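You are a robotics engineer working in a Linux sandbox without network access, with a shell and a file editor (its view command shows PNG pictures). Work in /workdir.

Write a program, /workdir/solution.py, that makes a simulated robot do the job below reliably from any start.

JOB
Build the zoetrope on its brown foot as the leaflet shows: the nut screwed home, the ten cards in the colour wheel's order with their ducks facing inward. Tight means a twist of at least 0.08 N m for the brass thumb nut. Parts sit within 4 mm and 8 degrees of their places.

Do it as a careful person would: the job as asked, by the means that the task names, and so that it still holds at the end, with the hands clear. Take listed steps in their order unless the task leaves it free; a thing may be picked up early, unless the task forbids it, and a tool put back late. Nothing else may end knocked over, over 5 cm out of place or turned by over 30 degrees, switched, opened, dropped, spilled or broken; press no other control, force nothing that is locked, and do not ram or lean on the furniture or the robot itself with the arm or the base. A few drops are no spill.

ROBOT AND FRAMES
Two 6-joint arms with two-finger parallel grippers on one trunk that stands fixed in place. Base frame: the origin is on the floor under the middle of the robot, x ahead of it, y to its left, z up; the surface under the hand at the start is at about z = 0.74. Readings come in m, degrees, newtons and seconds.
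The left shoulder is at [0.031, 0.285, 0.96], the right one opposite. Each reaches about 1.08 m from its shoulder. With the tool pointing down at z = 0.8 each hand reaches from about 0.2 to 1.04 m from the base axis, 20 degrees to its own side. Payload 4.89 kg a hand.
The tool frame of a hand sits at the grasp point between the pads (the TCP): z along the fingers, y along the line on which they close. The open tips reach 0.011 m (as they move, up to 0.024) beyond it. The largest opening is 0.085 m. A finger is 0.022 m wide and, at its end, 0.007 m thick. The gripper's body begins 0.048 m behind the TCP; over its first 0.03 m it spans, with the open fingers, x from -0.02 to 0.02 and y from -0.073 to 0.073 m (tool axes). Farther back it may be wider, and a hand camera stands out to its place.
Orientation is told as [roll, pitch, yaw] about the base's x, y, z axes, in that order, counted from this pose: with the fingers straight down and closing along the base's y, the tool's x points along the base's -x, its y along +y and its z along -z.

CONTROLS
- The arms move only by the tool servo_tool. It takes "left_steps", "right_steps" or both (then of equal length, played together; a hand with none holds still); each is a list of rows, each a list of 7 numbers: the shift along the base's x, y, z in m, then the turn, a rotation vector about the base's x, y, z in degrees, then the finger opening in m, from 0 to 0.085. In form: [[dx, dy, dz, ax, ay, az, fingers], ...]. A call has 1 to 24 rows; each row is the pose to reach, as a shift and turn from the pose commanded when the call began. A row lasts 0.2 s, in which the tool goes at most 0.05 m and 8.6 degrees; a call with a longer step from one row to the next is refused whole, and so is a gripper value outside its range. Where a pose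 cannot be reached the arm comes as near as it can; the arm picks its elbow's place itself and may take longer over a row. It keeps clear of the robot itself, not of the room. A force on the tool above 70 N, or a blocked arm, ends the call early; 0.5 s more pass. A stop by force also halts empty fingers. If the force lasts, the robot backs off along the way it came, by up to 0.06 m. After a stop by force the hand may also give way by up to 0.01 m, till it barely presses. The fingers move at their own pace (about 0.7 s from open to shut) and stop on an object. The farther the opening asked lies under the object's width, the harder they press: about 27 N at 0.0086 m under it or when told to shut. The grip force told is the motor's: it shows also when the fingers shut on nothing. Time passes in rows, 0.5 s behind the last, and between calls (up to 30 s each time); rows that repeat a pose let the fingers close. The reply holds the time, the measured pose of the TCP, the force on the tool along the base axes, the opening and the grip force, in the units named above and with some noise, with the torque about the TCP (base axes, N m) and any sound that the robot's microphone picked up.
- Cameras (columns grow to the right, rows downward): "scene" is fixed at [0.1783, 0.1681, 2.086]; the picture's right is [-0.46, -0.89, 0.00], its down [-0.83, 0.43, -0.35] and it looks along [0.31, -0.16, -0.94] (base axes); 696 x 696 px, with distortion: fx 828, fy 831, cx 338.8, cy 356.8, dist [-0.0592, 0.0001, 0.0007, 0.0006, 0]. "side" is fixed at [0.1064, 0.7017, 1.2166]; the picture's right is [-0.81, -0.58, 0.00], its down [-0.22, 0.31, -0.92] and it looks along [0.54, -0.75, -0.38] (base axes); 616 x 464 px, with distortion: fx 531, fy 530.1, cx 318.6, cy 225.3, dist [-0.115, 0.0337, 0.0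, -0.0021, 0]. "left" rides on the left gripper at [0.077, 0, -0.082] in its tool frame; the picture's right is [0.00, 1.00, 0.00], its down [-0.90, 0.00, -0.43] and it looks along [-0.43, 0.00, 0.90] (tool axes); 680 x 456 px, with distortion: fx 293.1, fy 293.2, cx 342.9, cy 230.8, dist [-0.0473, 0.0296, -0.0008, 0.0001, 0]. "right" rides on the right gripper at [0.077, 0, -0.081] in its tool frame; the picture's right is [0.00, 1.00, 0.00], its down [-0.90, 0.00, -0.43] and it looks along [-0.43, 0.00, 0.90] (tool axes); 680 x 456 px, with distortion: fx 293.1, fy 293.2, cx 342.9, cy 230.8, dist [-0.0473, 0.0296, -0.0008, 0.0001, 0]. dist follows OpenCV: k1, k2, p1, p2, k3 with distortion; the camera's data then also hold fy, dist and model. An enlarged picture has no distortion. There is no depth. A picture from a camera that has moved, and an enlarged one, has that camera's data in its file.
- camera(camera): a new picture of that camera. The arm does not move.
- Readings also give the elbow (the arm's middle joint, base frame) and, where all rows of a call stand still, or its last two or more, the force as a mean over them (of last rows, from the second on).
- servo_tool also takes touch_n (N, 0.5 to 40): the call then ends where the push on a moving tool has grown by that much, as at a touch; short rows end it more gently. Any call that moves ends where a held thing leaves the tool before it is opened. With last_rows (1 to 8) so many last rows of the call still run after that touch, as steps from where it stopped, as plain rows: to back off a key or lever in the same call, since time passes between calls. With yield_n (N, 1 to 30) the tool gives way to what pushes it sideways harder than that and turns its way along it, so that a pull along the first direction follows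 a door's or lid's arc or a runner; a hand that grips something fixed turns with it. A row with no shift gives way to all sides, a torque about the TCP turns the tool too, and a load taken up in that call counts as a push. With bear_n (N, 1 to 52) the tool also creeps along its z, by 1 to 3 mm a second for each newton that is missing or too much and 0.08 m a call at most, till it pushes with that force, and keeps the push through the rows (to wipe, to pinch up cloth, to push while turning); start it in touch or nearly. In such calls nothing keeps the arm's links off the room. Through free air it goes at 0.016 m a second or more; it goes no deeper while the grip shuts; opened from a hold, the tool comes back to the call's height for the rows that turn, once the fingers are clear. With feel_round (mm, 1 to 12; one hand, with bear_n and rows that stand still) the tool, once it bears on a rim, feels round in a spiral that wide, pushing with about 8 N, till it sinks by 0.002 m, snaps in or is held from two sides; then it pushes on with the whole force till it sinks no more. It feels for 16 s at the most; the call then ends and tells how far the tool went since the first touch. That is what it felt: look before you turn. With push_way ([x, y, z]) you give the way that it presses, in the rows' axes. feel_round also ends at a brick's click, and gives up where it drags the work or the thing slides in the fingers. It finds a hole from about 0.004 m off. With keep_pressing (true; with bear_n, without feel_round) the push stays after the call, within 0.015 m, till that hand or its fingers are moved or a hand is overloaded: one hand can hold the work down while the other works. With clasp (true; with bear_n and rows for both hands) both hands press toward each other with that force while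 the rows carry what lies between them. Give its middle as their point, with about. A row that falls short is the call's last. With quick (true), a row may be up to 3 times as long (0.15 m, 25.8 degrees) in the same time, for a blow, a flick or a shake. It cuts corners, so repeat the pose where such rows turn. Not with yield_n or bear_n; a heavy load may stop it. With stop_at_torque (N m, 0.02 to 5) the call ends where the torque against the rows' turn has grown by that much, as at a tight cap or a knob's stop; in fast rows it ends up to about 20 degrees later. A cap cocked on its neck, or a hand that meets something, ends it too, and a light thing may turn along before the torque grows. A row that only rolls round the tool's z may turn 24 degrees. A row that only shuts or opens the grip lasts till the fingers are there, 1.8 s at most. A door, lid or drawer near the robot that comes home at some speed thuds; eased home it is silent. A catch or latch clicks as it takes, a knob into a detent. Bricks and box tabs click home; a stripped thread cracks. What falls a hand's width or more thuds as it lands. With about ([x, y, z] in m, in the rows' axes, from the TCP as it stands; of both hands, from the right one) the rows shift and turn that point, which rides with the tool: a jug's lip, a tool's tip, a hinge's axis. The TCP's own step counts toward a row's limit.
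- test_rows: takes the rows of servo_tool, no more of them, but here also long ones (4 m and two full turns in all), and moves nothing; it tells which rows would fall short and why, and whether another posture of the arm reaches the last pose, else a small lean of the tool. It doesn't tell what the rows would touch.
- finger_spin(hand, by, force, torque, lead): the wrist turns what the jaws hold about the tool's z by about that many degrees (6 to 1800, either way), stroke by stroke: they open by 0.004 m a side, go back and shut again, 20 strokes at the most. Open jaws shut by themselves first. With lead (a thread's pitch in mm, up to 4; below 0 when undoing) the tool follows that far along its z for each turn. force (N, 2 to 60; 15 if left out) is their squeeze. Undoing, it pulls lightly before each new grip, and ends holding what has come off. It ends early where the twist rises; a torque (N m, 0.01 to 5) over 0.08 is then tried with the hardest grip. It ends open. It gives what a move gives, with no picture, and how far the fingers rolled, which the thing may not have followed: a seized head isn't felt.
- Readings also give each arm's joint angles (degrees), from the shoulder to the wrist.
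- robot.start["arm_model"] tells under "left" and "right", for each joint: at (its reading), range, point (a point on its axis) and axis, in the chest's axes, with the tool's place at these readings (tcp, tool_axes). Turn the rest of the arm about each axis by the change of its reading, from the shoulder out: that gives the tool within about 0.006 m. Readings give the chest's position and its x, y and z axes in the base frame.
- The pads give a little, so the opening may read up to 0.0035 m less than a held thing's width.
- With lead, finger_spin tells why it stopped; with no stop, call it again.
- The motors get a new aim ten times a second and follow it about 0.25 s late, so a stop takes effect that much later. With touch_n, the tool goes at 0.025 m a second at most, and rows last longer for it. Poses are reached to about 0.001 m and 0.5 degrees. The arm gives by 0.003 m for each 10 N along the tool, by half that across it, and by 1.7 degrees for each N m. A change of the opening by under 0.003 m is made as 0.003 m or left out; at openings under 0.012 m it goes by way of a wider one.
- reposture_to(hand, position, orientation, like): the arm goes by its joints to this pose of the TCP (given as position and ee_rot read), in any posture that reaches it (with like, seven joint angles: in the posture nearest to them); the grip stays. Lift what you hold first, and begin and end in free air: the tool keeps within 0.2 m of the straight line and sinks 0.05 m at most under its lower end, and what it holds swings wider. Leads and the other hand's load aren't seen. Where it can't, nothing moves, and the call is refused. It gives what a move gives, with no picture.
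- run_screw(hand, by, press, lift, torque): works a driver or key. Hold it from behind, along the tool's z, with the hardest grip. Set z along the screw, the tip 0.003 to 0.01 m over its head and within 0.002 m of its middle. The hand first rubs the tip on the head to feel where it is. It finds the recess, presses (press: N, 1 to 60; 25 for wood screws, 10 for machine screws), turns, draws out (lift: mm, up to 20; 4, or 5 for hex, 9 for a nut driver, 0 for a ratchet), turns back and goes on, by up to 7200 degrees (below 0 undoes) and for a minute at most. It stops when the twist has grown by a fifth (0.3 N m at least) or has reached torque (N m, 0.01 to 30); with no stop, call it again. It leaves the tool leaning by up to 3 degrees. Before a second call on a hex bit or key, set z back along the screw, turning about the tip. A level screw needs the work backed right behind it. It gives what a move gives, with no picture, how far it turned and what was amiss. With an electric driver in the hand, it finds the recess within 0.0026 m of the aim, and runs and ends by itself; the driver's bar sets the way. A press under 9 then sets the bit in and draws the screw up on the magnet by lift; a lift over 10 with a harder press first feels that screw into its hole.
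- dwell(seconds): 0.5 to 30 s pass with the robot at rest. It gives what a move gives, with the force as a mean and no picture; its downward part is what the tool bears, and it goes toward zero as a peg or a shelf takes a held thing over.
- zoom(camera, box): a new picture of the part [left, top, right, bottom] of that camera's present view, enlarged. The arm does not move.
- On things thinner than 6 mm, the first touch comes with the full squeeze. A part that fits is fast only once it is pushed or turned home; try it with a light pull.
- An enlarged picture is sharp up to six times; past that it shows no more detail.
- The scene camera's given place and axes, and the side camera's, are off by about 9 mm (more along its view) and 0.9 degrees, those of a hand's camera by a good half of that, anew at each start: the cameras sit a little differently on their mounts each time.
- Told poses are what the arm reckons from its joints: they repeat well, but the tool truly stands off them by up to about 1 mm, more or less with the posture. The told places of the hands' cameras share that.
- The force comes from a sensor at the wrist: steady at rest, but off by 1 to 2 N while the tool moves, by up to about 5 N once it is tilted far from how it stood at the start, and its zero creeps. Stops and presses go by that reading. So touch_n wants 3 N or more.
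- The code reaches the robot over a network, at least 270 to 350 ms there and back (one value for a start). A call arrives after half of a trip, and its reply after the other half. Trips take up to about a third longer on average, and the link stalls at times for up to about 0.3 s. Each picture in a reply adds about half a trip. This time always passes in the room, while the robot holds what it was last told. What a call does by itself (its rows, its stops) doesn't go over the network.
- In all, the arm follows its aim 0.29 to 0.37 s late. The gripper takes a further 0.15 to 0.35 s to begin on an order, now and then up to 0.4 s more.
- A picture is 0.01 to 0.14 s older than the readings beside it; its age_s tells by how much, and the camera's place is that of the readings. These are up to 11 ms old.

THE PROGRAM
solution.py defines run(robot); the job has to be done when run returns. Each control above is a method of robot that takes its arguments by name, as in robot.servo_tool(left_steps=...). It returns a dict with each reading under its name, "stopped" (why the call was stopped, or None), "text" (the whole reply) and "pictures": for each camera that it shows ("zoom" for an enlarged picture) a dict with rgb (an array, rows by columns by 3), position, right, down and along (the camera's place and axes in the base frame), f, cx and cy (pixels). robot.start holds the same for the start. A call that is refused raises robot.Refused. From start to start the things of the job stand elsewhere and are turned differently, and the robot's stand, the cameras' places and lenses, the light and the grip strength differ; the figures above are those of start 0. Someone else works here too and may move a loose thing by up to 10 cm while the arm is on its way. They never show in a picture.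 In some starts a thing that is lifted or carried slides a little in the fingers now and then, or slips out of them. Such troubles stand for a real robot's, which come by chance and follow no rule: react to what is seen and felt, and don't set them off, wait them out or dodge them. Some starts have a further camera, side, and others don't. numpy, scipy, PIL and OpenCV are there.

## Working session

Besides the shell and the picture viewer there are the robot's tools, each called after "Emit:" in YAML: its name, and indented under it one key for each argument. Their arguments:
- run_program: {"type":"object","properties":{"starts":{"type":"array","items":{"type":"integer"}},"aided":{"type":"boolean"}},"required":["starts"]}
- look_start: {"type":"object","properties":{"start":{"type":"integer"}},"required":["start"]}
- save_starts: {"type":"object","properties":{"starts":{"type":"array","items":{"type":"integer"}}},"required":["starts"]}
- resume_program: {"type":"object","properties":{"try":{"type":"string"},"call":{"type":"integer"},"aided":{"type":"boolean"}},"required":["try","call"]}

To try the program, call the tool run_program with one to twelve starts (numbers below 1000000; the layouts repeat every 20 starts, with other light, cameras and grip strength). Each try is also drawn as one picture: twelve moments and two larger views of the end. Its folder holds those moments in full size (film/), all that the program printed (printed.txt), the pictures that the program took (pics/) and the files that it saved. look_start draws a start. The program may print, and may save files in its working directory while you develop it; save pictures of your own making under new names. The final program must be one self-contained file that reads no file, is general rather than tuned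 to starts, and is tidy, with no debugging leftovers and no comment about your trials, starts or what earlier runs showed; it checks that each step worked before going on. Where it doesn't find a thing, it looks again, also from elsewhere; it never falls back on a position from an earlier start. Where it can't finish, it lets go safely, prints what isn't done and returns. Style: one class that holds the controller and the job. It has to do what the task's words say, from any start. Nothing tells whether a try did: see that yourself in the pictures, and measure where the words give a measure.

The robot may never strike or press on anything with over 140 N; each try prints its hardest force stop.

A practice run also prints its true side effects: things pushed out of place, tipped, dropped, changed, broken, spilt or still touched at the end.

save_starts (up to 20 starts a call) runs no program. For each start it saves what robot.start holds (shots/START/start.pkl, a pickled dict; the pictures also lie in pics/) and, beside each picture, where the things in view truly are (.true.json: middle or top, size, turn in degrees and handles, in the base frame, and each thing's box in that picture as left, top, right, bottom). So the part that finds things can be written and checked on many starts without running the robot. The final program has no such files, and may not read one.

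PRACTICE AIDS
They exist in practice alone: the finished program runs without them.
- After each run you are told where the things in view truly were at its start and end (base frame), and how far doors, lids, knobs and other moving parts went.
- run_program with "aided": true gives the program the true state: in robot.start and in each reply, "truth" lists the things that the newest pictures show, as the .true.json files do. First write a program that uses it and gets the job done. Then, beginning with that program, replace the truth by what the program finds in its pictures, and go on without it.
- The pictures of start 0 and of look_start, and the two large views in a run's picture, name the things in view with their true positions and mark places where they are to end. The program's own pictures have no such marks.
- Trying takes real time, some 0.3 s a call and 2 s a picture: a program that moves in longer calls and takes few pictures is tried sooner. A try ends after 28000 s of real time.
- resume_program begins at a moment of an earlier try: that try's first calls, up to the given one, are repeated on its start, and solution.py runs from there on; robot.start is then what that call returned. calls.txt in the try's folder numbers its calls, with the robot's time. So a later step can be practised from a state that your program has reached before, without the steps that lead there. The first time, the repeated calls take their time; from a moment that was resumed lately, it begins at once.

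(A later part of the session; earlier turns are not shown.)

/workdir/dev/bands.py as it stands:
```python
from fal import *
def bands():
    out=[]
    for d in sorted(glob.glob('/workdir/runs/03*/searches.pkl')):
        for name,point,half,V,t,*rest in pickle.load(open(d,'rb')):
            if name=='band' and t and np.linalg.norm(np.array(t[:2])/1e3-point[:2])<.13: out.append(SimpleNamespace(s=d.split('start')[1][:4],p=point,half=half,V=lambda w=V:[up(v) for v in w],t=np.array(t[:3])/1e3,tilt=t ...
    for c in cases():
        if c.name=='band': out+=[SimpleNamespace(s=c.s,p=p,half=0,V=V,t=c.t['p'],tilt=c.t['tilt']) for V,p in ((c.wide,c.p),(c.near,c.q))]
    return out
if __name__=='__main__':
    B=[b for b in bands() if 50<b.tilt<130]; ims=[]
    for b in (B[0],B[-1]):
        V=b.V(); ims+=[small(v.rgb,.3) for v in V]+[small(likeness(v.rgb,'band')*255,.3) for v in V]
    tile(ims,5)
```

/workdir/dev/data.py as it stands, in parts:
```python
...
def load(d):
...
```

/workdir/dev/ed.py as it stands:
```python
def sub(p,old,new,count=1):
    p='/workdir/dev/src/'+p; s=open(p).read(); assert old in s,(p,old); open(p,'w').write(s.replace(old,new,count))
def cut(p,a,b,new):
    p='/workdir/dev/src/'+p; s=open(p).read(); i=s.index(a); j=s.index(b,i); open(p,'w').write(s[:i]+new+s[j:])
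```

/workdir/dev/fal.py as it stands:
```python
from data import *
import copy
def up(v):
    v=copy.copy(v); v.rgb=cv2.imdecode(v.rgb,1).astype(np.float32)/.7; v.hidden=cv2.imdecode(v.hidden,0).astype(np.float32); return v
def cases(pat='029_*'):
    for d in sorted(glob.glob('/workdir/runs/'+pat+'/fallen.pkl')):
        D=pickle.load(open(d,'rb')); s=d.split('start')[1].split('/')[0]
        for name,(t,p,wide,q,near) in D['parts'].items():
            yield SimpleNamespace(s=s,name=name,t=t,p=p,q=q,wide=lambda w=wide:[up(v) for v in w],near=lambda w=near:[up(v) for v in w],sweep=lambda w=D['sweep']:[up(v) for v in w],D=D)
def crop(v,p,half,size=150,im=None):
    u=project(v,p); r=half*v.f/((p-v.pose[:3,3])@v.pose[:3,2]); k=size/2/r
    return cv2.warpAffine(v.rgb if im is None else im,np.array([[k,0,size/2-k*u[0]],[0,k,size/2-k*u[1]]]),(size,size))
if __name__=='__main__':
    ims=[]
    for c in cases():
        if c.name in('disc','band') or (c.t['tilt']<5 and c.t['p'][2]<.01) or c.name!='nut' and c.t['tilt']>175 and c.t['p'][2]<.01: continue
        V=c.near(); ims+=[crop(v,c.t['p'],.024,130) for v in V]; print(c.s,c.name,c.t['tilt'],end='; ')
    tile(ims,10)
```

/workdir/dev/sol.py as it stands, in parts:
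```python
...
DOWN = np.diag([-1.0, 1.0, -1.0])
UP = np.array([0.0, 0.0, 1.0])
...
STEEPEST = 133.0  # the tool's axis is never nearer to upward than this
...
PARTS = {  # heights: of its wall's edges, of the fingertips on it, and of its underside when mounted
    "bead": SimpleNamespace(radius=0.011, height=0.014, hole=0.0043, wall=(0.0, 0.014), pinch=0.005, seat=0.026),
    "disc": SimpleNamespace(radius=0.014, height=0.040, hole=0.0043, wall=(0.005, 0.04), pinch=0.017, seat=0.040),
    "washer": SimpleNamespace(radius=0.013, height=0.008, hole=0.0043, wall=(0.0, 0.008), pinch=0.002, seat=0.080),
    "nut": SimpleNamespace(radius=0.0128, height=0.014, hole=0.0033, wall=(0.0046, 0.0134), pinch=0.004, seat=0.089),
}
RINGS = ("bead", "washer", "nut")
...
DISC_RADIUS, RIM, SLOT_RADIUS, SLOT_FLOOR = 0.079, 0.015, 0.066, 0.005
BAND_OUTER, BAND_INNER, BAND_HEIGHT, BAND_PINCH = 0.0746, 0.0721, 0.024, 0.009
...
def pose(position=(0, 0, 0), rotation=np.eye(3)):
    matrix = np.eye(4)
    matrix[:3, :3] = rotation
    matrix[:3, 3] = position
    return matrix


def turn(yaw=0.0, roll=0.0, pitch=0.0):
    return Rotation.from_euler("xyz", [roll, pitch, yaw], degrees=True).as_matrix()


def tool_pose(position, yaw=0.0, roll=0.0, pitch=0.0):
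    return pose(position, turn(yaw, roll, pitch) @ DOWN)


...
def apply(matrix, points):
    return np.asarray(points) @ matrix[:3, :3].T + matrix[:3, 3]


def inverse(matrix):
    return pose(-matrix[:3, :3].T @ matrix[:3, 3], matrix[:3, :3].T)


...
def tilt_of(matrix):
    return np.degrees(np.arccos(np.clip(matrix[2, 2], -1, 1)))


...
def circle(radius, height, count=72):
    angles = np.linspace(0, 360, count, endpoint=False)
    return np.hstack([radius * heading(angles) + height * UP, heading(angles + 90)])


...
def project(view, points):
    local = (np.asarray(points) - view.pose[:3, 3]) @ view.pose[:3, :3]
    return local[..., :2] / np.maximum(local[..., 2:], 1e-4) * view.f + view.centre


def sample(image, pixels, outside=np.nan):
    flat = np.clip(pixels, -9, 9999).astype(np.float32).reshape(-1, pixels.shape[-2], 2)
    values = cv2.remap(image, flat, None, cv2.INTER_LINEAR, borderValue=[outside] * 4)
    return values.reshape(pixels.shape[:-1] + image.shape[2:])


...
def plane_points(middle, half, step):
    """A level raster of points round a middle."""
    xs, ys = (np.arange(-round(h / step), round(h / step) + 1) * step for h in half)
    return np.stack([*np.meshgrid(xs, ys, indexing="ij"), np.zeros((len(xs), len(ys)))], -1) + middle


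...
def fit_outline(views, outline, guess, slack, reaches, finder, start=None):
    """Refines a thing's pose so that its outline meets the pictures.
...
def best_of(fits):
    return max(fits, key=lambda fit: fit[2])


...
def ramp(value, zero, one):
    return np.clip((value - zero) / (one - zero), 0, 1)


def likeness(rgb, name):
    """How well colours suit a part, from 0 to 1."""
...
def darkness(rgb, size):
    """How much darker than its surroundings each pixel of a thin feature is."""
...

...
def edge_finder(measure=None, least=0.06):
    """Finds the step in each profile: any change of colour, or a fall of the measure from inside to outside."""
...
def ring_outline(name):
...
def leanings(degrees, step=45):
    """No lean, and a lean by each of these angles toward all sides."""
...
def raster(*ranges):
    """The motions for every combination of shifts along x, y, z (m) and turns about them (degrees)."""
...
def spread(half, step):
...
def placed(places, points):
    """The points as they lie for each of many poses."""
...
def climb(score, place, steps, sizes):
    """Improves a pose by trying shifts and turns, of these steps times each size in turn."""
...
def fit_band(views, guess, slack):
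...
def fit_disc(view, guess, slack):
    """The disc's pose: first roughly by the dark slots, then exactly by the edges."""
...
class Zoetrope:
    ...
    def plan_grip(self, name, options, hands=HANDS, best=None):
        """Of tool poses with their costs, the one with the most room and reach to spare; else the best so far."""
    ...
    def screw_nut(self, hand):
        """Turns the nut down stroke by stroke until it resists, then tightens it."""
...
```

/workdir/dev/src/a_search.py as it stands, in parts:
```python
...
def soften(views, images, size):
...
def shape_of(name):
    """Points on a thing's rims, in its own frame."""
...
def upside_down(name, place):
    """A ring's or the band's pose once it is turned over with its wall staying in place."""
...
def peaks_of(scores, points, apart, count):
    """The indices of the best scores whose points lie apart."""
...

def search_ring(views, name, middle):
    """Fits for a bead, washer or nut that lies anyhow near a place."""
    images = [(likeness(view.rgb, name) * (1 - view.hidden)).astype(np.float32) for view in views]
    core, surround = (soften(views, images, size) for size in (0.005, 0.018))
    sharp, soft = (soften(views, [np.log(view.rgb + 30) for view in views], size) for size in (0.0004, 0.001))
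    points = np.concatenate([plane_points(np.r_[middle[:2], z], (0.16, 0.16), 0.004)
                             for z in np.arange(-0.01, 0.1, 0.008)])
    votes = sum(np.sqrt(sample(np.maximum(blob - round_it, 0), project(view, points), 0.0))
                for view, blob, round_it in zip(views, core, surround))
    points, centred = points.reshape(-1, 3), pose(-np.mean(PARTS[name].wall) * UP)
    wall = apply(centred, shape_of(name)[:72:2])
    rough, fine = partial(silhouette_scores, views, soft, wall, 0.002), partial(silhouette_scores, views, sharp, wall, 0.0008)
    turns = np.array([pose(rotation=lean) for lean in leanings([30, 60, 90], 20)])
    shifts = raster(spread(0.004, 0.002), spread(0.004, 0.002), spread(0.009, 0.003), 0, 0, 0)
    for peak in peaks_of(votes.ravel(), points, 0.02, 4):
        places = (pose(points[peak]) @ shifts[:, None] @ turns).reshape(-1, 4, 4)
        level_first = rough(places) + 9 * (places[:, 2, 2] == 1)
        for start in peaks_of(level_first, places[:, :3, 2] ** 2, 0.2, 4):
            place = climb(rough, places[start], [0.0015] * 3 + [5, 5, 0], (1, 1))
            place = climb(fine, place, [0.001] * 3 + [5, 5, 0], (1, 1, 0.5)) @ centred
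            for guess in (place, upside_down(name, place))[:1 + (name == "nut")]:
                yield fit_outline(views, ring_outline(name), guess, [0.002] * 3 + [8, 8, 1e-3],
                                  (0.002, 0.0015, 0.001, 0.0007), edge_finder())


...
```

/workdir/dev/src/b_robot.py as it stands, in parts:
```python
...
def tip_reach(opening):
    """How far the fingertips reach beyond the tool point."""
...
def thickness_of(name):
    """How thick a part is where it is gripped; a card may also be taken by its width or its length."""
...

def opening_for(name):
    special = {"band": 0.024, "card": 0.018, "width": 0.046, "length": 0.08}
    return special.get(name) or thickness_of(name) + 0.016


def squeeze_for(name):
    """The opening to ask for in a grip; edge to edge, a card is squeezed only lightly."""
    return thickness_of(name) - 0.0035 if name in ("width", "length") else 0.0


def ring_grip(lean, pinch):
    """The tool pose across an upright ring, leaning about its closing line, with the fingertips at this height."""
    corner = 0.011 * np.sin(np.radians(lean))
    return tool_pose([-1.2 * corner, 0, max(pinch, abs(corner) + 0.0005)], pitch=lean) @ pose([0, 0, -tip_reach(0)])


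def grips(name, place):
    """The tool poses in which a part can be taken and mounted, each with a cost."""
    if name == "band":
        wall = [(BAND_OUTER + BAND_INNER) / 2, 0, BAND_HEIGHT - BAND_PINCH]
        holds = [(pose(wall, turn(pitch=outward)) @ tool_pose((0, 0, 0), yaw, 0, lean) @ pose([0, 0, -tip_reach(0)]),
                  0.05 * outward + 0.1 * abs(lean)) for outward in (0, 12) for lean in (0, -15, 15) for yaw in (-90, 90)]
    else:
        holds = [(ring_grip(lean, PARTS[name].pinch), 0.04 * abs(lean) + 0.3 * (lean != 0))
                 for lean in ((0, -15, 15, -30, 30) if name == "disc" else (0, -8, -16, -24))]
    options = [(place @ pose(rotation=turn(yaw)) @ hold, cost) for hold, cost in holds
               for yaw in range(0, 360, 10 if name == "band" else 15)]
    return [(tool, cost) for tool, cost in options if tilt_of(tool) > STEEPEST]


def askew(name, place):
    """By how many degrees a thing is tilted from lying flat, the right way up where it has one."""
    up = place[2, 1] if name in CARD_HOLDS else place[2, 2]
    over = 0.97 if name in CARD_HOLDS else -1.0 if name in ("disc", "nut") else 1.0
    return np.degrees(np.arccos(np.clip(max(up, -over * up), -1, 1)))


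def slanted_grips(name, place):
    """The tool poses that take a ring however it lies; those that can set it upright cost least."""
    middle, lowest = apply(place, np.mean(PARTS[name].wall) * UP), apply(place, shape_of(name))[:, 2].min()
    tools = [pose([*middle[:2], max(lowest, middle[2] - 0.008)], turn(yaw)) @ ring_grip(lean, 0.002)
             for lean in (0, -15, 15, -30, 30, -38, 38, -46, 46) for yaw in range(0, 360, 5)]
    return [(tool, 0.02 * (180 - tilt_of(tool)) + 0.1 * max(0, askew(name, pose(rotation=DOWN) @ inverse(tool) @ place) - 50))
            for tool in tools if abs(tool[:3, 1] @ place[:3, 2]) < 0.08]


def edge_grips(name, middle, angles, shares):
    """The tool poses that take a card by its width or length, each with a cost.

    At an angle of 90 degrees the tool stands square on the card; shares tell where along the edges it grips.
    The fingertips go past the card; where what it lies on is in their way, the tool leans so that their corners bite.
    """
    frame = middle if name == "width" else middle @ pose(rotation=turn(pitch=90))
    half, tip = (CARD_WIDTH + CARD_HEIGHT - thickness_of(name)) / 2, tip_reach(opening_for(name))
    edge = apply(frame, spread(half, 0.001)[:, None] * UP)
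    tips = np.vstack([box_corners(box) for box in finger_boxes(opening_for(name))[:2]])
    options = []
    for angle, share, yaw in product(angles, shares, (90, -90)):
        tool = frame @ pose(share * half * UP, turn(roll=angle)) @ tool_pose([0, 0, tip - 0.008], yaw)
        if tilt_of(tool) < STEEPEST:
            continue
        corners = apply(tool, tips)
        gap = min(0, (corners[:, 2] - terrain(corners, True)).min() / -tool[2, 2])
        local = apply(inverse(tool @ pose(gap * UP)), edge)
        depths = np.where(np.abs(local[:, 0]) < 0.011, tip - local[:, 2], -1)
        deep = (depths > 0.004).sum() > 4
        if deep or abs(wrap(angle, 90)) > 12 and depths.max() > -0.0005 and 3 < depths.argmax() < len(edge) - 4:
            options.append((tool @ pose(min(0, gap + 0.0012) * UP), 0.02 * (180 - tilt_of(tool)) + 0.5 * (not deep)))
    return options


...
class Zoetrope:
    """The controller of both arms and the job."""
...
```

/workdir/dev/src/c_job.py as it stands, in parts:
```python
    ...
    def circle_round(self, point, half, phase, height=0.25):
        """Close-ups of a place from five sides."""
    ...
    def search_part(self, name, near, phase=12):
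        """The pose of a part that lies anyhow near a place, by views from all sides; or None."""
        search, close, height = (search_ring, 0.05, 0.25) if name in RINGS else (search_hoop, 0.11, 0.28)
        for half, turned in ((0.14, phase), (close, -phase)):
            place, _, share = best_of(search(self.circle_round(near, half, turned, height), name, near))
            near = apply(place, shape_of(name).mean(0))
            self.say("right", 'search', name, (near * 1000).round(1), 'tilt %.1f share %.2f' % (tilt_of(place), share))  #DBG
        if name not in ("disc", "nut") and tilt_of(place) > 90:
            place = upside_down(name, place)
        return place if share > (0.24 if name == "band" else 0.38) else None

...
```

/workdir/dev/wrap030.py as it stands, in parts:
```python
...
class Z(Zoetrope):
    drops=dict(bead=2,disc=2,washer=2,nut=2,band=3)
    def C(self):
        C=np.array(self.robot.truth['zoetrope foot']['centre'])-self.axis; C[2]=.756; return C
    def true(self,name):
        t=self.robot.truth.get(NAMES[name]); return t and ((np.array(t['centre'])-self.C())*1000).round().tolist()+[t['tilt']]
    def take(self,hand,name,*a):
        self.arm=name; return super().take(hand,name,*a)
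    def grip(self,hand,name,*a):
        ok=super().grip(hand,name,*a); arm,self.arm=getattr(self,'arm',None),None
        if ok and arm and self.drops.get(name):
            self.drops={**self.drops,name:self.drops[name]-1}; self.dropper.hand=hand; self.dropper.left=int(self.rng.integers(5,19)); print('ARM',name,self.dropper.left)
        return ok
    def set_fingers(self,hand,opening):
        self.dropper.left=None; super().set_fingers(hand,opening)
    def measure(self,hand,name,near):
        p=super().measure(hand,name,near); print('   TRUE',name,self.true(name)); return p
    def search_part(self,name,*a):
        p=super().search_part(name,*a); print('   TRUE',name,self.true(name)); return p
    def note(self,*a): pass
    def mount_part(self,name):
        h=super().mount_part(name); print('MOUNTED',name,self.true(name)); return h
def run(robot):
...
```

View /workdir/dev/m.jpg

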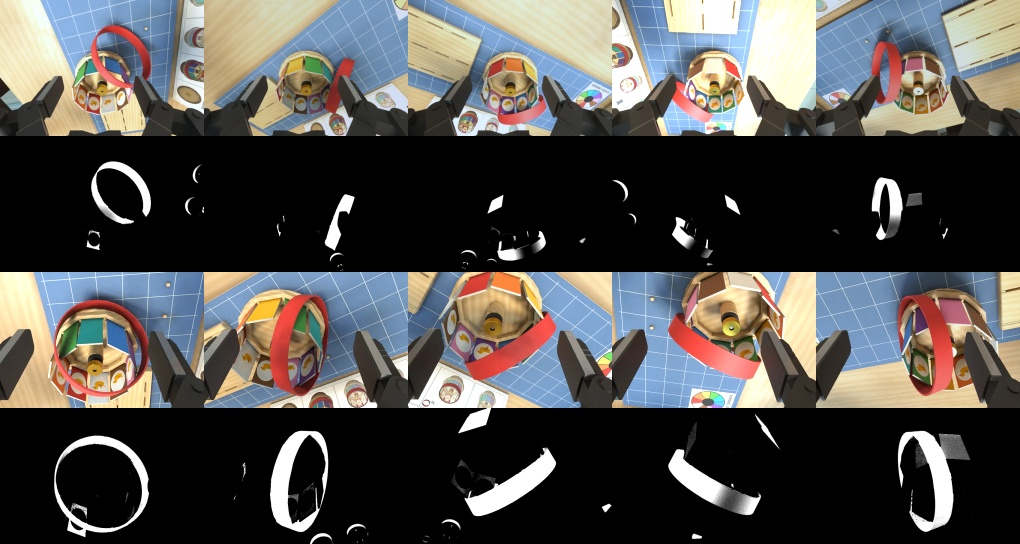

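```bash
cd /workdir/dev; export OMP_NUM_THREADS=1 OPENBLAS_NUM_THREADS=1; python3 - <<'E'
from ed import *
p='src/a_search.py'; s=open(p).read()
s=s[:s.index('def search_ring')]+'''def rough_rings(views, name, middle):
    """Rough poses for a bead, washer or nut, round the places where all views show its colour."""
    images = [(likeness(view.rgb, name) * (1 - view.hidden)).astype(np.float32) for view in views]
    core, surround = (soften(views, images, size) for size in (0.005, 0.018))
    sharp, soft = (soften(views, [np.log(view.rgb + 30) for view in views], size) for size in (0.0004, 0.001))
    points = np.concatenate([plane_points(np.r_[middle[:2], z], (0.16, 0.16), 0.004)
                             for z in np.arange(-0.01, 0.1, 0.008)])
    votes = sum(np.sqrt(sample(np.maximum(blob - round_it, 0), project(view, points), 0.0))
                for view, blob, round_it in zip(views, core, surround))
    points, centred = points.reshape(-1, 3), pose(-np.mean(PARTS[name].wall) * UP)
    wall = apply(centred, shape_of(name)[:72:2])
    rough = partial(silhouette_scores, views, soft, wall, 0.002)
    fine = partial(silhouette_scores, views, sharp, wall, 0.0008)
    turns = np.array([pose(rotation=lean) for lean in leanings([30, 60, 90], 20)])
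    shifts = raster(spread(0.004, 0.002), spread(0.004, 0.002), spread(0.009, 0.003), 0, 0, 0)
    for peak in peaks_of(votes.ravel(), points, 0.02, 4):
        places = (pose(points[peak]) @ shifts[:, None] @ turns).reshape(-1, 4, 4)
        level_first = rough(places) + 9 * (places[:, 2, 2] == 1)
        for start in peaks_of(level_first, places[:, :3, 2] ** 2, 0.2, 4):
            place = climb(rough, places[start], [0.0015] * 3 + [5, 5, 0], (1, 1))
            yield climb(fine, place, [0.001] * 3 + [5, 5, 0], (1, 1, 0.5)) @ centred


def rough_hoops(views, name, middle):
    """Rough poses for the band or the disc, by the ring of its red wall or of its dark slots."""
    def score(images, places):
        marks = [(weight, placed(places, circle(radius, 0, 20)[:, :3])) for radius, weight in rings]
        return sum(weight * sample(image, project(view, points), 0.0).mean(1)
                   for view, image in zip(views, images) for weight, points in marks)

    if name == "band":
        rings, height, images = [(BAND_OUTER, 1)], BAND_HEIGHT / 2, [likeness(view.rgb, name) for view in views]
    else:
        rings, height = [(SLOT_RADIUS, 1), (0.04, -1)], RIM
        images = [ramp(darkness(view.rgb, int(0.008 * view.f / 0.27) | 1), 0.1, 0.5) for view in views]
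    images = [(image * (1 - view.hidden)).astype(np.float32) for view, image in zip(views, images)]
    soft, blurred = (soften(views, images, size) for size in (0.002, 0.007))
    shifts = raster(spread(0.12, 0.015), spread(0.12, 0.015), np.arange(0, 0.13, 0.016), 0, 0, 0)
    places = np.array([pose(middle * [1, 1, 0]) @ shifts @ pose(rotation=lean) for lean in leanings([20, 40, 60, 80], 30)])
    scores, places = np.concatenate([score(blurred, batch) for batch in places]), places.reshape(-1, 4, 4)
    rough = [climb(partial(score, blurred), places[peak], [0.007] * 3 + [7, 7, 0], (1, 1, 1, 0.5))
             for peak in peaks_of(scores, places[:, :3, 3] + 0.07 * places[:, :3, 2], 0.025, 20)]
    rough = np.array([climb(partial(score, soft), place, [0.003] * 3 + [3, 3, 0], (1, 1, 1, 0.5)) for place in rough])
    levels = soften(views, [np.log(view.rgb + 30) for view in views], 0.002)
    for place in rough[np.argsort(-score(soft, rough))[:4]] @ pose(-height * UP):
        yield place
        for width in (0.012, 0.006, 0.003):
            place = climb(partial(silhouette_scores, views, levels, 0.975 * shape_of(name), width), place,
                          [0.5 * width] * 3 + [500 * width] * 2 + [0], (1, 1, 0.5))
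        yield place


def search_round(views, name, middle, likely):
    """The best fit for a round part that lies anyhow near a place; likely holds poses to try as well."""
    fits = []
    for place in (*likely, *(rough_rings if name in RINGS else rough_hoops)(views, name, middle)):
        if name == "band":
            fits.append(fit_band(views, place, [0.01, 0.01, 0.01, 8, 8, 1e-3]))
        elif name == "disc":
            facing = sorted(views, key=lambda view: -view.pose[:3, 3] @ place[:3, 2])
            fits += [fit_disc(view, place, [0.006, 0.006, 0.008, 8, 8, 20]) for view in facing[:2]]
        else:
            fits += [fit_outline(views, ring_outline(name), guess, [0.002] * 3 + [8, 8, 1e-3],
                                 (0.002, 0.0015, 0.001, 0.0007), edge_finder())
                     for guess in (place, upside_down(name, place))[:1 + (name == "nut")]]
    return best_of(fits)
'''
open(p,'w').write(s)
cut('c_job.py','        search, close, height = (search_ring','            near = apply(place, shape_of','''        close, height, likely = (0.05, 0.25, []) if name in RINGS else (0.11, 0.28, [])
        for half, turned in ((0.14, phase), (close, -phase)):
            place, _, share = search_round(self.circle_round(near, half, turned, height), name, near, likely)
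            likely = [place]
''')
E
./build.sh; cat > t59.py <<'E'
from bands import *
from multiprocessing import Pool
import time
B=bands()
def job(i):
    b=B[i]; V=b.V(); P,_,sh=search_round(V,'band',b.p,[])
    return '%s t%d e%.0f s%.2f'%(b.s,b.tilt,np.linalg.norm(apply(P,[0,0,.012])-b.t)*1e3,sh)
cv2.setNumThreads(1)
print('; '.join(Pool(2).imap(job,range(len(B)))))
E
time python3 t59.py
```

```text
2028 t180 e0 s0.70; 2028 t180 e1 s0.57; 2028 t180 e1 s0.71; 2028 t122 e1 s0.37; 2028 t122 e1 s0.42; 2028 t122 e1 s0.33; 2028 t122 e1 s0.42; 2028 t122 e1 s0.36; 2028 t122 e1 s0.47; 2028 t122 e1 s0.62; 2028 t122 e1 s0.44; 2028 t122 e1 s0.63; 2028 t122 e1 s0.41; 2028 t122 e1 s0.40; 2028 t122 e1 s0.50; 2028 t122 e1 s0.40; 2028 t122 e1 s0.42; 2028 t122 e1 s0.61; 2028 t122 e1 s0.38; 2028 t122 e1 s0.61; 2028 t122 e1 s0.41; 2028 t122 e1 s0.55; 2028 t122 e1 s0.39; 2028 t122 e1 s0.39; 2028 t122 e1 s0.35; 2028 t122 e1 s0.44; 2041 t0 e1 s0.61; 2041 t0 e1 s0.60; 2041 t61 e1 s0.40; 2041 t61 e1 s0.43; 2041 t66 e1 s0.30; 2041 t66 e1 s0.38; 2041 t66 e1 s0.33; 2041 t66 e1 s0.38; 2041 t66 e1 s0.32; 2041 t66 e1 s0.32; 2052 t0 e1 s0.71; 2052 t0 e1 s0.76; 2052 t0 e1 s0.76; 2052 t0 e1 s0.80; 2077 t33 e1 s0.41; 2077 t33 e1 s0.44; 2077 t24 e2 s0.43; 2077 t24 e2 s0.41; 2077 t26 e1 s0.43; 2077 t26 e1 s0.42; 2016 t36 e0 s0.59; 2016 t36 e0 s0.60; 2018 t36 e1 s0.53; 2018 t36 e1 s0.59; 2028 t37 e1 s0.49; 2028 t37 e0 s0.50; 2040 t35 e1 s0.56; 2040 t35 e1 s0.54; 2047 t38 e0 s0.59; 2047 t38 e0 s0.60
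real	0m48.838s
user	1m32.857s
sys	0m0.803s
```

```bash
cd /workdir/dev; export OMP_NUM_THREADS=1 OPENBLAS_NUM_THREADS=1; python3 - <<'E'
from ed import *
cut('b_robot.py','def slanted_grips','def edge_grips','''def slanted_grips(name, place):
    """The tool poses that take a ring however it lies; those that hold it well and can set it upright cost least."""
    middle, lowest = apply(place, np.mean(PARTS[name].wall) * UP), apply(place, shape_of(name))[:, 2].min()
    tools = [tool_pose(middle, yaw, 0, lean) for lean in (0, -15, 15, -30, 30, -38, 38, -46, 46) for yaw in range(0, 360, 10)]
    options = []
    for tool in (tool for tool in tools if abs(tool[:3, 1] @ place[:3, 2]) < 0.1):
        cost = 0.02 * (180 - tilt_of(tool)) + 0.1 * max(0, askew(name, pose(rotation=DOWN) @ inverse(tool) @ place) - 50)
        for aside, depth in product((0, -0.008, 0.008), (0.008, 0.004, 0.002)):
            tips = tool @ pose([aside, 0, depth])
            if tips[2, 3] - 0.011 * abs(tool[2, 0]) > lowest + 0.0005:
                options.append((tips @ pose([0, 0, -tip_reach(0)]), cost + 80 * abs(aside) + 0.002 / depth))
    return options


''')
cut('b_robot.py','def opening_for','def squeeze_for','''def opening_for(name):
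    special = {"disc": 0.044, "band": 0.024, "card": 0.018, "width": 0.046, "length": 0.08}
    return special.get(name) or thickness_of(name) + 0.012


''')
sub('b_robot.py','''def ring_grip(lean, pinch):
    """The tool pose across an upright ring, leaning about its closing line, with the fingertips at this height."""
    corner = 0.011 * np.sin(np.radians(lean))
    return tool_pose([-1.2 * corner, 0, max(pinch, abs(corner) + 0.0005)], pitch=lean) @ pose([0, 0, -tip_reach(0)])


''','')
cut('b_robot.py','def grips(name, place):','def askew','''def grips(name, place):
    """The tool poses in which a part can be taken and mounted, each with a cost."""
    if name == "band":
        wall = [(BAND_OUTER + BAND_INNER) / 2, 0, BAND_HEIGHT - BAND_PINCH]
        tips = [(pose(wall, turn(pitch=outward)) @ tool_pose((0, 0, 0), yaw, 0, lean), 0.05 * outward + 0.1 * abs(lean))
                for outward in (0, 12) for lean in (0, -15, 15) for yaw in (-90, 90)]
    else:
        leans = np.array((0, -15, 15, -30, 30) if name == "disc" else (0, -8, -16, -24))
        tips = [(tool_pose([-1.2 * corner, 0, max(PARTS[name].pinch, abs(corner) + 0.0005)], pitch=lean),
                 0.04 * abs(lean) + 0.3 * (lean != 0)) for lean, corner in zip(leans, 0.011 * np.sin(np.radians(leans)))]
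    options = [(place @ pose(rotation=turn(yaw)) @ tip @ pose([0, 0, -tip_reach(0)]), cost) for tip, cost in tips
               for yaw in range(0, 360, 10 if name == "band" else 15)]
    return [(tool, cost) for tool, cost in options if tilt_of(tool) > STEEPEST]


''')
E
./build.sh; cat > t54.py <<'E'
from fal import *
import time
from multiprocessing import Pool
C=[c for c in cases(sys.argv[2] if len(sys.argv)>2 else '029_*') if c.name in sys.argv[1].split(',')]
def job(i):
    c=C[i]; out='%s %s t%d'%(c.s,c.name,c.t['tilt']); L=[]
    for V,p in ((c.wide(),c.p),(c.near(),c.q)):
        P,_,sh=search_round(V,c.name,p,L); L=[P]
        out+=' | e%.0f t%.0f s%.2f'%(np.linalg.norm(apply(P,shape_of(c.name)[:,2].max()/2*UP)-c.t['p'])*1e3,tilt_of(P),sh)
    return out
cv2.setNumThreads(1)
for o in Pool(2).imap(job,range(len(C))): print(o)
E
python3 t54.py disc; cat > t60.py <<'E'
from fal import *
import time
name,point,half,V,t,standing,axis,done,board,mount,rack=pickle.load(open('/workdir/runs/030_start2041/searches.pkl','rb'))[4]
z=Zoetrope.__new__(Zoetrope); z.board=board; z.mount=mount; z.rack=rack; z.standing={}; z.axis=axis; z.done=['bead','disc']; z.loose={}; z.failed=[]
for name,P in (('washer',pose([-.099,-.0188,.045])),('washer',pose([-.060,.0432,.045])),('washer',pose([-.060,.028,.045])),('washer',pose([-.060,.069,.0])),('washer',pose([0,-.104,.0])),('washer',pose([0,-.14,.016])),('washer',pose([-.177,0,-.016])),
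   ('nut',pose([-.0277,.033,.0573],turn(45)@turn(pitch=-145))@pose([0,0,-.006])),('nut',pose([-.0154,.0227,.0563],turn(27)@turn(pitch=-88))@pose([0,0,-.006])),('nut',pose([-.060,.0432,.059],turn(roll=180))),('nut',pose([-.060,.04,.045]))):
    t0=time.time(); O=slanted_grips(name,P); p=z.plan_grip(name,O); print('   ',(P[:3,3]*1e3).round(),(apply(inverse(p.tool),apply(P,np.mean(PARTS[name].wall)*UP))*1e3).round(1),'%.1fs'%(time.time()-t0))
E
python3 t60.py
```

```text
2048 disc t54 | e0 t54 s0.70 | e1 t54 s0.61
2052 disc t56 | e0 t56 s0.72 | e0 t56 s0.77
2053 disc t47 | e1 t48 s0.50 | e0 t47 s0.57
2077 disc t56 | e1 t56 s0.64 | e1 t56 s0.59
2092 disc t42 | e1 t42 s0.71 | e0 t42 s0.70
plan washer 324 ('right', array([30.,  0.,  0.]), 'cost 7.77 clear 1.0 spare 232')
    [-99. -19.  45.] [ 8.   0.  22.5] 2.0s
plan washer 324 ('left', array([-90.,   0.,   0.]), 'cost 7.91 clear 1.0 spare 259')
    [-60.  43.  45.] [ 8.   0.  22.5] 1.9s
plan washer 324 ('left', array([-90.,   0., -30.]), 'cost 3.64 clear 7.8 spare 320')
    [-60.  28.  45.] [ 8.   0.  22.5] 1.9s
plan washer 324 ('left', array([-20.,   0.,   0.]), 'cost 10.40 clear 0.0 spare 284')
    [-60.  69.   0.] [-0.   0.  22.5] 2.0s
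plan washer 324 ('right', array([100.,   0.,   0.]), 'cost 3.53 clear 5.5 spare 210')
    [   0. -104.    0.] [ 8.   0.  22.5] 1.9s
plan washer 324 ('right', array([0., 0., 0.]), 'cost 2.73 clear 5.0 spare 229')
    [   0. -140.   16.] [ 0.   0.  22.5] 1.9s
plan washer 324 ('left', array([-10.,   0.,   0.]), 'cost 1.05 clear 16.0 spare 343')
    [-177.    0.  -16.] [ 0.   0.  22.5] 0.3s
plan nut 204 ('left', array([40.,  0.,  0.]), 'cost 13.68 clear 2.2 spare 233')
    [-25.  35.  62.] [-8.  -0.  20.5] 0.9s
plan nut 118 ('right', array([ 30.,   0., -15.]), 'cost 10.84 clear 0.7 spare 220')
    [-10.  25.  56.] [ 0.   0.  22.5] 0.6s
plan nut 396 ('left', array([-90.,   0., -15.]), 'cost 19.84 clear 1.0 spare 295')
    [-60.  43.  59.] [ 8.   0.  22.5] 2.2s
plan nut 1476 ('left', array([-90.,   0., -15.]), 'cost 4.08 clear 3.6 spare 293')
    [-60.  40.  45.] [ 8.   0.  20.5] 8.1s
```

```bash
cd /workdir/dev; export OMP_NUM_THREADS=1 OPENBLAS_NUM_THREADS=1; python3 - <<'E'
from ed import *
sub('b_robot.py','''    tools = [tool_pose(middle, yaw, 0, lean) for lean in (0, -15, 15, -30, 30, -38, 38, -46, 46) for yaw in range(0, 360, 10)]
''','''    tools = [tool_pose(middle, yaw, 0, lean) for lean in (0, -15, 15, -30, 30, -40, 46, 58) for yaw in range(0, 360, 10)]
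''')
sub('b_robot.py','product((0, -0.008, 0.008), (0.008','product((0, -0.0085, 0.0085), (0.008')
E
./build.sh; python3 t60.py | grep plan; cp sol.py sol031.py; sed -e 's/sol030/sol031/' -e 's/drops=dict(bead=2,disc=2,washer=2,nut=2,band=3)/drops=dict(bead=1,disc=1,washer=4,nut=4)/' -e 's/integers(5,19)/integers(9,19)/' wrap030.py > wrap031.py; python3 - <<'E'
s=open('/workdir/dev/wrap031.py').read()
s=s.replace("    def note(self,*a): pass\n","    def note(self,*a): pass\n    def screw_nut(self,hand): raise RuntimeError('end of practice')\n")
open('/workdir/dev/wrap031.py','w').write(s)
E
cp wrap031.py ../solution.py
```

```text
plan washer 360 ('right', array([30.,  0.,  0.]), 'cost 9.04 clear 0.7 spare 231')
plan washer 360 ('left', array([-90.,   0.,   0.]), 'cost 8.57 clear 0.9 spare 259')
plan washer 360 ('left', array([-90.,   0., -30.]), 'cost 3.59 clear 8.1 spare 320')
plan washer 360 ('left', array([90., -0., 58.]), 'cost 9.63 clear 1.1 spare 362')
plan washer 360 ('right', array([100.,   0.,   0.]), 'cost 3.60 clear 5.5 spare 210')
plan washer 360 ('right', array([0., 0., 0.]), 'cost 2.73 clear 5.0 spare 229')
plan washer 360 ('left', array([-10.,   0.,   0.]), 'cost 1.05 clear 16.0 spare 343')
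plan nut 184 ('left', array([40.,  0.,  0.]), 'cost 13.66 clear 2.4 spare 233')
plan nut 108 ('right', array([ 30.,   0., -15.]), 'cost 10.84 clear 0.7 spare 220')
plan nut 360 ('left', array([-90.,   0., -15.]), 'cost 19.30 clear 1.2 spare 295')
plan nut 1368 ('left', array([-90.,   0., -15.]), 'cost 4.03 clear 3.9 spare 293')
```

Emit:
run_program:
  starts: [2063,2016,2044,2045,2050,2058]
  aided: true

```text
start 2063: the program ran to its end; ended at 353 s after 182 calls; force stops 0; side effects: none; picture: runs/031_start2063/film.png
truly, at the start (base frame, m): bearing bead middle [0.911, 0.109, 0.763], turned -45.0 degrees; drum disc middle [0.71, 0.18, 0.776], turned -90.0 degrees; picture card middle [0.83, -0.19, 0.796], turned -90.0 degrees; picture card middle [0.68, -0.31, 0.796], turned -90.0 degrees; picture card middle [0.83, -0.31, 0.796], turned -90.0 degrees; picture card middle [0.68, -0.19, 0.796], turned -90.0 degrees; picture card middle [0.755, -0.28, 0.796], turned -90.0 degrees; picture card middle [0.755, -0.16, 0.796], turned -90.0 degrees; picture card middle [0.83, -0.25, 0.796], turned -90.0 degrees; picture card middle [0.68, -0.25, 0.796], turned -90.0 degrees; picture card middle [0.755, -0.22, 0.796], turned -90.0 degrees; picture card middle [0.755, -0.34, 0.796], turned -90.0 degrees; drum band middle [0.958, 0.313, 0.766], turned -32.0 degrees; thick washer middle [0.881, -0.217, 0.76], turned 27.0 degrees; brass thumb nut middle [0.841, 0.06, 0.763], turned 72.0 degrees; zoetrope foot middle [0.72, -0.015, 0.807], turned -90.0 degrees
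truly, at the end (base frame, m): bearing bead middle [0.72, -0.015, 0.789], turned -33.0 degrees; drum disc middle [0.72, -0.015, 0.816], turned -92.0 degrees; picture card middle [0.83, -0.19, 0.796], turned -90.0 degrees; picture card middle [0.68, -0.31, 0.796], turned -90.0 degrees; picture card middle [0.83, -0.31, 0.796], turned -90.0 degrees; picture card middle [0.68, -0.19, 0.796], turned -90.0 degrees; picture card middle [0.755, -0.28, 0.796], turned -90.0 degrees; picture card middle [0.755, -0.16, 0.796], turned -90.0 degrees; picture card middle [0.83, -0.25, 0.796], turned -90.0 degrees; picture card middle [0.68, -0.25, 0.796], turned -90.0 degrees; picture card middle [0.755, -0.22, 0.796], turned -90.0 degrees; picture card middle [0.755, -0.34, 0.796], turned -90.0 degrees; drum band middle [0.958, 0.313, 0.766], turned -32.0 degrees; thick washer middle [0.72, -0.015, 0.84], turned 38.0 degrees; brass thumb nut middle [0.72, -0.015, 0.858], turned 160.0 degrees; orange t-shirt middle [0.794, 0.557, 0.778], its own corners (two of the hem, then the upper outer ends) [[0.75, 0.572, 0.745], [0.805, 0.575, 0.745], [0.893, 0.576, 0.745], [0.749, 0.505, 0.745]], the middle of its top edge [0.824, 0.555, 0.801], 19% lying open
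ok ['nut']

start 2016: the program ran to its end; ended at 1417 s after 693 calls; force stops 0; side effects: none; picture: runs/031_start2016/film.png
truly, at the start (base frame, m): bearing bead middle [0.837, -0.064, 0.763], turned 9.0 degrees; drum disc middle [0.51, 0.131, 0.775], turned -62.0 degrees; picture card middle [0.73, -0.24, 0.796], turned -90.0 degrees; picture card middle [0.58, -0.36, 0.796], turned -90.0 degrees; picture card middle [0.73, -0.36, 0.796], turned -90.0 degrees; picture card middle [0.58, -0.24, 0.796], turned -90.0 degrees; picture card middle [0.655, -0.33, 0.796], turned -90.0 degrees; picture card middle [0.655, -0.21, 0.796], turned -90.0 degrees; picture card middle [0.73, -0.3, 0.796], turned -90.0 degrees; picture card middle [0.58, -0.3, 0.796], turned -90.0 degrees; picture card middle [0.655, -0.27, 0.796], turned -90.0 degrees; picture card middle [0.655, -0.39, 0.796], turned -90.0 degrees; drum band middle [0.787, 0.268, 0.768], turned 51.0 degrees; thick washer middle [0.744, -0.141, 0.76], turned 110.0 degrees; brass thumb nut middle [0.822, 0.058, 0.763], turned 46.0 degrees; zoetrope foot middle [0.62, -0.065, 0.807], turned -90.0 degrees
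truly, at the end (base frame, m): bearing bead middle [0.62, -0.065, 0.789], turned 1.0 degrees; drum disc middle [0.62, -0.066, 0.816], turned -53.0 degrees; picture card middle [0.73, -0.24, 0.796], turned -90.0 degrees; picture card middle [0.58, -0.36, 0.796], turned -90.0 degrees; picture card middle [0.73, -0.36, 0.796], turned -90.0 degrees; picture card middle [0.58, -0.24, 0.796], turned -90.0 degrees; picture card middle [0.655, -0.33, 0.796], turned -90.0 degrees; picture card middle [0.655, -0.21, 0.796], turned -90.0 degrees; picture card middle [0.73, -0.3, 0.796], turned -90.0 degrees; picture card middle [0.58, -0.3, 0.796], turned -90.0 degrees; picture card middle [0.655, -0.27, 0.796], turned -90.0 degrees; picture card middle [0.655, -0.39, 0.796], turned -90.0 degrees; drum band middle [0.787, 0.268, 0.768], turned 51.0 degrees; thick washer middle [0.62, -0.066, 0.84], turned 6.0 degrees; brass thumb nut middle [0.595, 0.022, 0.763], turned 29.0 degrees; orange t-shirt middle [0.694, 0.507, 0.778], its own corners (two of the hem, then the upper outer ends) [[0.65, 0.522, 0.745], [0.705, 0.525, 0.745], [0.793, 0.526, 0.745], [0.649, 0.455, 0.745]], the middle of its top edge [0.724, 0.505, 0.801], 19% lying open
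ok ['washer']

start 2044: the program ran to its end; ended at 427 s after 216 calls; force stops 0; side effects: none; picture: runs/031_start2044/film.png
truly, at the start (base frame, m): bearing bead middle [0.869, 0.232, 0.763], turned 66.0 degrees; drum disc middle [0.667, 0.287, 0.776], turned 12.0 degrees; picture card middle [0.83, -0.09, 0.796], turned -90.0 degrees; picture card middle [0.68, -0.21, 0.796], turned -90.0 degrees; picture card middle [0.83, -0.21, 0.796], turned -90.0 degrees; picture card middle [0.68, -0.09, 0.796], turned -90.0 degrees; picture card middle [0.755, -0.18, 0.796], turned -90.0 degrees; picture card middle [0.755, -0.06, 0.796], turned -90.0 degrees; picture card middle [0.83, -0.15, 0.796], turned -90.0 degrees; picture card middle [0.68, -0.15, 0.796], turned -90.0 degrees; picture card middle [0.755, -0.12, 0.796], turned -90.0 degrees; picture card middle [0.755, -0.24, 0.796], turned -90.0 degrees; drum band middle [0.891, 0.417, 0.768], turned 103.0 degrees; thick washer middle [0.933, -0.035, 0.76], turned -43.0 degrees; brass thumb nut middle [0.927, 0.159, 0.763], turned -84.0 degrees; zoetrope foot middle [0.72, 0.085, 0.807], turned -90.0 degrees
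truly, at the end (base frame, m): bearing bead middle [0.72, 0.085, 0.789], turned 6.0 degrees; drum disc middle [0.72, 0.085, 0.816], turned 9.0 degrees; picture card middle [0.83, -0.09, 0.796], turned -90.0 degrees; picture card middle [0.68, -0.21, 0.796], turned -90.0 degrees; picture card middle [0.83, -0.21, 0.796], turned -90.0 degrees; picture card middle [0.68, -0.09, 0.796], turned -90.0 degrees; picture card middle [0.755, -0.18, 0.796], turned -90.0 degrees; picture card middle [0.755, -0.06, 0.796], turned -90.0 degrees; picture card middle [0.83, -0.15, 0.796], turned -90.0 degrees; picture card middle [0.68, -0.15, 0.796], turned -90.0 degrees; picture card middle [0.755, -0.12, 0.796], turned -90.0 degrees; picture card middle [0.755, -0.24, 0.796], turned -90.0 degrees; drum band middle [0.891, 0.417, 0.768], turned 103.0 degrees; thick washer middle [0.72, 0.085, 0.84], turned 15.0 degrees; brass thumb nut middle [0.72, 0.085, 0.858], turned -96.0 degrees; orange t-shirt middle [0.794, 0.657, 0.778], its own corners (two of the hem, then the upper outer ends) [[0.75, 0.672, 0.745], [0.805, 0.675, 0.745], [0.893, 0.676, 0.745], [0.749, 0.606, 0.745]], the middle of its top edge [0.823, 0.655, 0.801], 19% lying open
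ok ['nut']

start 2045: the program ran to its end; ended at 315 s after 167 calls; force stops 0; side effects: none; picture: runs/031_start2045/film.png
truly, at the start (base frame, m): bearing bead middle [0.838, -0.018, 0.763], turned -64.0 degrees; drum disc middle [0.677, 0.066, 0.776], turned 99.0 degrees; picture card middle [0.83, -0.29, 0.796], turned -90.0 degrees; picture card middle [0.68, -0.41, 0.796], turned -90.0 degrees; picture card middle [0.83, -0.41, 0.796], turned -90.0 degrees; picture card middle [0.68, -0.29, 0.796], turned -90.0 degrees; picture card middle [0.755, -0.38, 0.796], turned -90.0 degrees; picture card middle [0.755, -0.26, 0.796], turned -90.0 degrees; picture card middle [0.83, -0.35, 0.796], turned -90.0 degrees; picture card middle [0.68, -0.35, 0.796], turned -90.0 degrees; picture card middle [0.755, -0.32, 0.796], turned -90.0 degrees; picture card middle [0.755, -0.44, 0.796], turned -90.0 degrees; drum band middle [0.928, 0.227, 0.765], turned 142.0 degrees; thick washer middle [0.923, 0.0, 0.76], turned -156.0 degrees; brass thumb nut middle [0.931, -0.084, 0.763], turned -41.0 degrees; zoetrope foot middle [0.72, -0.115, 0.807], turned -90.0 degrees
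truly, at the end (base frame, m): bearing bead middle [0.72, -0.115, 0.789], turned -104.0 degrees; drum disc middle [0.72, -0.115, 0.816], turned 88.0 degrees; picture card middle [0.83, -0.29, 0.796], turned -90.0 degrees; picture card middle [0.68, -0.41, 0.796], turned -90.0 degrees; picture card middle [0.83, -0.41, 0.796], turned -90.0 degrees; picture card middle [0.68, -0.29, 0.796], turned -90.0 degrees; picture card middle [0.755, -0.38, 0.796], turned -90.0 degrees; picture card middle [0.755, -0.26, 0.796], turned -90.0 degrees; picture card middle [0.83, -0.35, 0.796], turned -90.0 degrees; picture card middle [0.68, -0.35, 0.796], turned -90.0 degrees; picture card middle [0.755, -0.32, 0.796], turned -90.0 degrees; picture card middle [0.755, -0.44, 0.796], turned -90.0 degrees; drum band middle [0.928, 0.227, 0.765], turned 142.0 degrees; thick washer middle [0.72, -0.115, 0.84], turned -171.0 degrees; brass thumb nut middle [0.72, -0.115, 0.858], turned -27.0 degrees; orange t-shirt middle [0.794, 0.457, 0.778], its own corners (two of the hem, then the upper outer ends) [[0.75, 0.472, 0.745], [0.805, 0.475, 0.745], [0.893, 0.476, 0.745], [0.749, 0.406, 0.745]], the middle of its top edge [0.823, 0.455, 0.801], 19% lying open
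ok ['nut']

start 2050: the program ran to its end; ended at 475 s after 246 calls; force stops 0; side effects: none; picture: runs/031_start2050/film.png
truly, at the start (base frame, m): bearing bead middle [0.925, 0.077, 0.763], turned 65.0 degrees; drum disc middle [0.654, 0.111, 0.776], turned 156.0 degrees; picture card middle [0.83, -0.24, 0.796], turned -90.0 degrees; picture card middle [0.68, -0.36, 0.796], turned -90.0 degrees; picture card middle [0.83, -0.36, 0.796], turned -90.0 degrees; picture card middle [0.68, -0.24, 0.796], turned -90.0 degrees; picture card middle [0.755, -0.33, 0.796], turned -90.0 degrees; picture card middle [0.755, -0.21, 0.796], turned -90.0 degrees; picture card middle [0.83, -0.3, 0.796], turned -90.0 degrees; picture card middle [0.68, -0.3, 0.796], turned -90.0 degrees; picture card middle [0.755, -0.27, 0.796], turned -90.0 degrees; picture card middle [0.755, -0.39, 0.796], turned -90.0 degrees; drum band middle [0.9, 0.256, 0.768], turned -13.0 degrees; thick washer middle [0.935, -0.242, 0.76], turned -62.0 degrees; brass thumb nut middle [0.934, 0.012, 0.763], turned -85.0 degrees; zoetrope foot middle [0.72, -0.065, 0.807], turned -90.0 degrees
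truly, at the end (base frame, m): bearing bead middle [0.72, -0.065, 0.789], turned 172.0 degrees; drum disc middle [0.72, -0.065, 0.816], turned 152.0 degrees; picture card middle [0.83, -0.24, 0.796], turned -90.0 degrees; picture card middle [0.68, -0.36, 0.796], turned -90.0 degrees; picture card middle [0.83, -0.36, 0.796], turned -90.0 degrees; picture card middle [0.68, -0.24, 0.796], turned -90.0 degrees; picture card middle [0.755, -0.33, 0.796], turned -90.0 degrees; picture card middle [0.755, -0.21, 0.796], turned -90.0 degrees; picture card middle [0.83, -0.3, 0.796], turned -90.0 degrees; picture card middle [0.68, -0.3, 0.796], turned -90.0 degrees; picture card middle [0.755, -0.27, 0.796], turned -90.0 degrees; picture card middle [0.755, -0.39, 0.796], turned -90.0 degrees; drum band middle [0.9, 0.256, 0.768], turned -13.0 degrees; thick washer middle [0.72, -0.065, 0.84], turned 102.0 degrees; brass thumb nut middle [0.72, -0.065, 0.858], turned -103.0 degrees; orange t-shirt middle [0.794, 0.507, 0.778], its own corners (two of the hem, then the upper outer ends) [[0.75, 0.522, 0.745], [0.805, 0.525, 0.745], [0.893, 0.526, 0.745], [0.749, 0.455, 0.745]], the middle of its top edge [0.824, 0.505, 0.801], 19% lying open
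ok ['nut']

start 2058: the program ran to its end; ended at 238 s after 119 calls; force stops 0; side effects: none; picture: runs/031_start2058/film.png
truly, at the start (base frame, m): bearing bead middle [0.951, 0.074, 0.763], turned -139.0 degrees; drum disc middle [0.657, 0.133, 0.775], turned -98.0 degrees; picture card middle [0.88, -0.24, 0.796], turned -90.0 degrees; picture card middle [0.73, -0.36, 0.796], turned -90.0 degrees; picture card middle [0.88, -0.36, 0.796], turned -90.0 degrees; picture card middle [0.73, -0.24, 0.796], turned -90.0 degrees; picture card middle [0.805, -0.33, 0.796], turned -90.0 degrees; picture card middle [0.805, -0.21, 0.796], turned -90.0 degrees; picture card middle [0.88, -0.3, 0.796], turned -90.0 degrees; picture card middle [0.73, -0.3, 0.796], turned -90.0 degrees; picture card middle [0.805, -0.27, 0.796], turned -90.0 degrees; picture card middle [0.805, -0.39, 0.796], turned -90.0 degrees; drum band middle [0.98, 0.261, 0.768], turned 65.0 degrees; thick washer middle [0.9, 0.081, 0.76], turned 89.0 degrees; brass thumb nut middle [0.915, -0.14, 0.763], turned 139.0 degrees; zoetrope foot middle [0.77, -0.065, 0.807], turned -90.0 degrees
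truly, at the end (base frame, m): bearing bead middle [0.77, -0.065, 0.789], turned -131.0 degrees; drum disc middle [0.77, -0.065, 0.816], turned -116.0 degrees; picture card middle [0.88, -0.24, 0.796], turned -90.0 degrees; picture card middle [0.73, -0.36, 0.796], turned -90.0 degrees; picture card middle [0.88, -0.36, 0.796], turned -90.0 degrees; picture card middle [0.73, -0.24, 0.796], turned -90.0 degrees; picture card middle [0.805, -0.33, 0.796], turned -90.0 degrees; picture card middle [0.805, -0.21, 0.796], turned -90.0 degrees; picture card middle [0.88, -0.3, 0.796], turned -90.0 degrees; picture card middle [0.73, -0.3, 0.796], turned -90.0 degrees; picture card middle [0.805, -0.27, 0.796], turned -90.0 degrees; picture card middle [0.805, -0.39, 0.796], turned -90.0 degrees; drum band middle [0.98, 0.261, 0.768], turned 65.0 degrees; thick washer middle [0.77, -0.065, 0.84], turned 91.0 degrees; brass thumb nut middle [0.77, -0.065, 0.858], turned 144.0 degrees; orange t-shirt middle [0.844, 0.507, 0.778], its own corners (two of the hem, then the upper outer ends) [[0.8, 0.522, 0.745], [0.855, 0.525, 0.745], [0.943, 0.526, 0.745], [0.799, 0.456, 0.745]], the middle of its top edge [0.873, 0.505, 0.801], 19% lying open
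ok ['nut']
```

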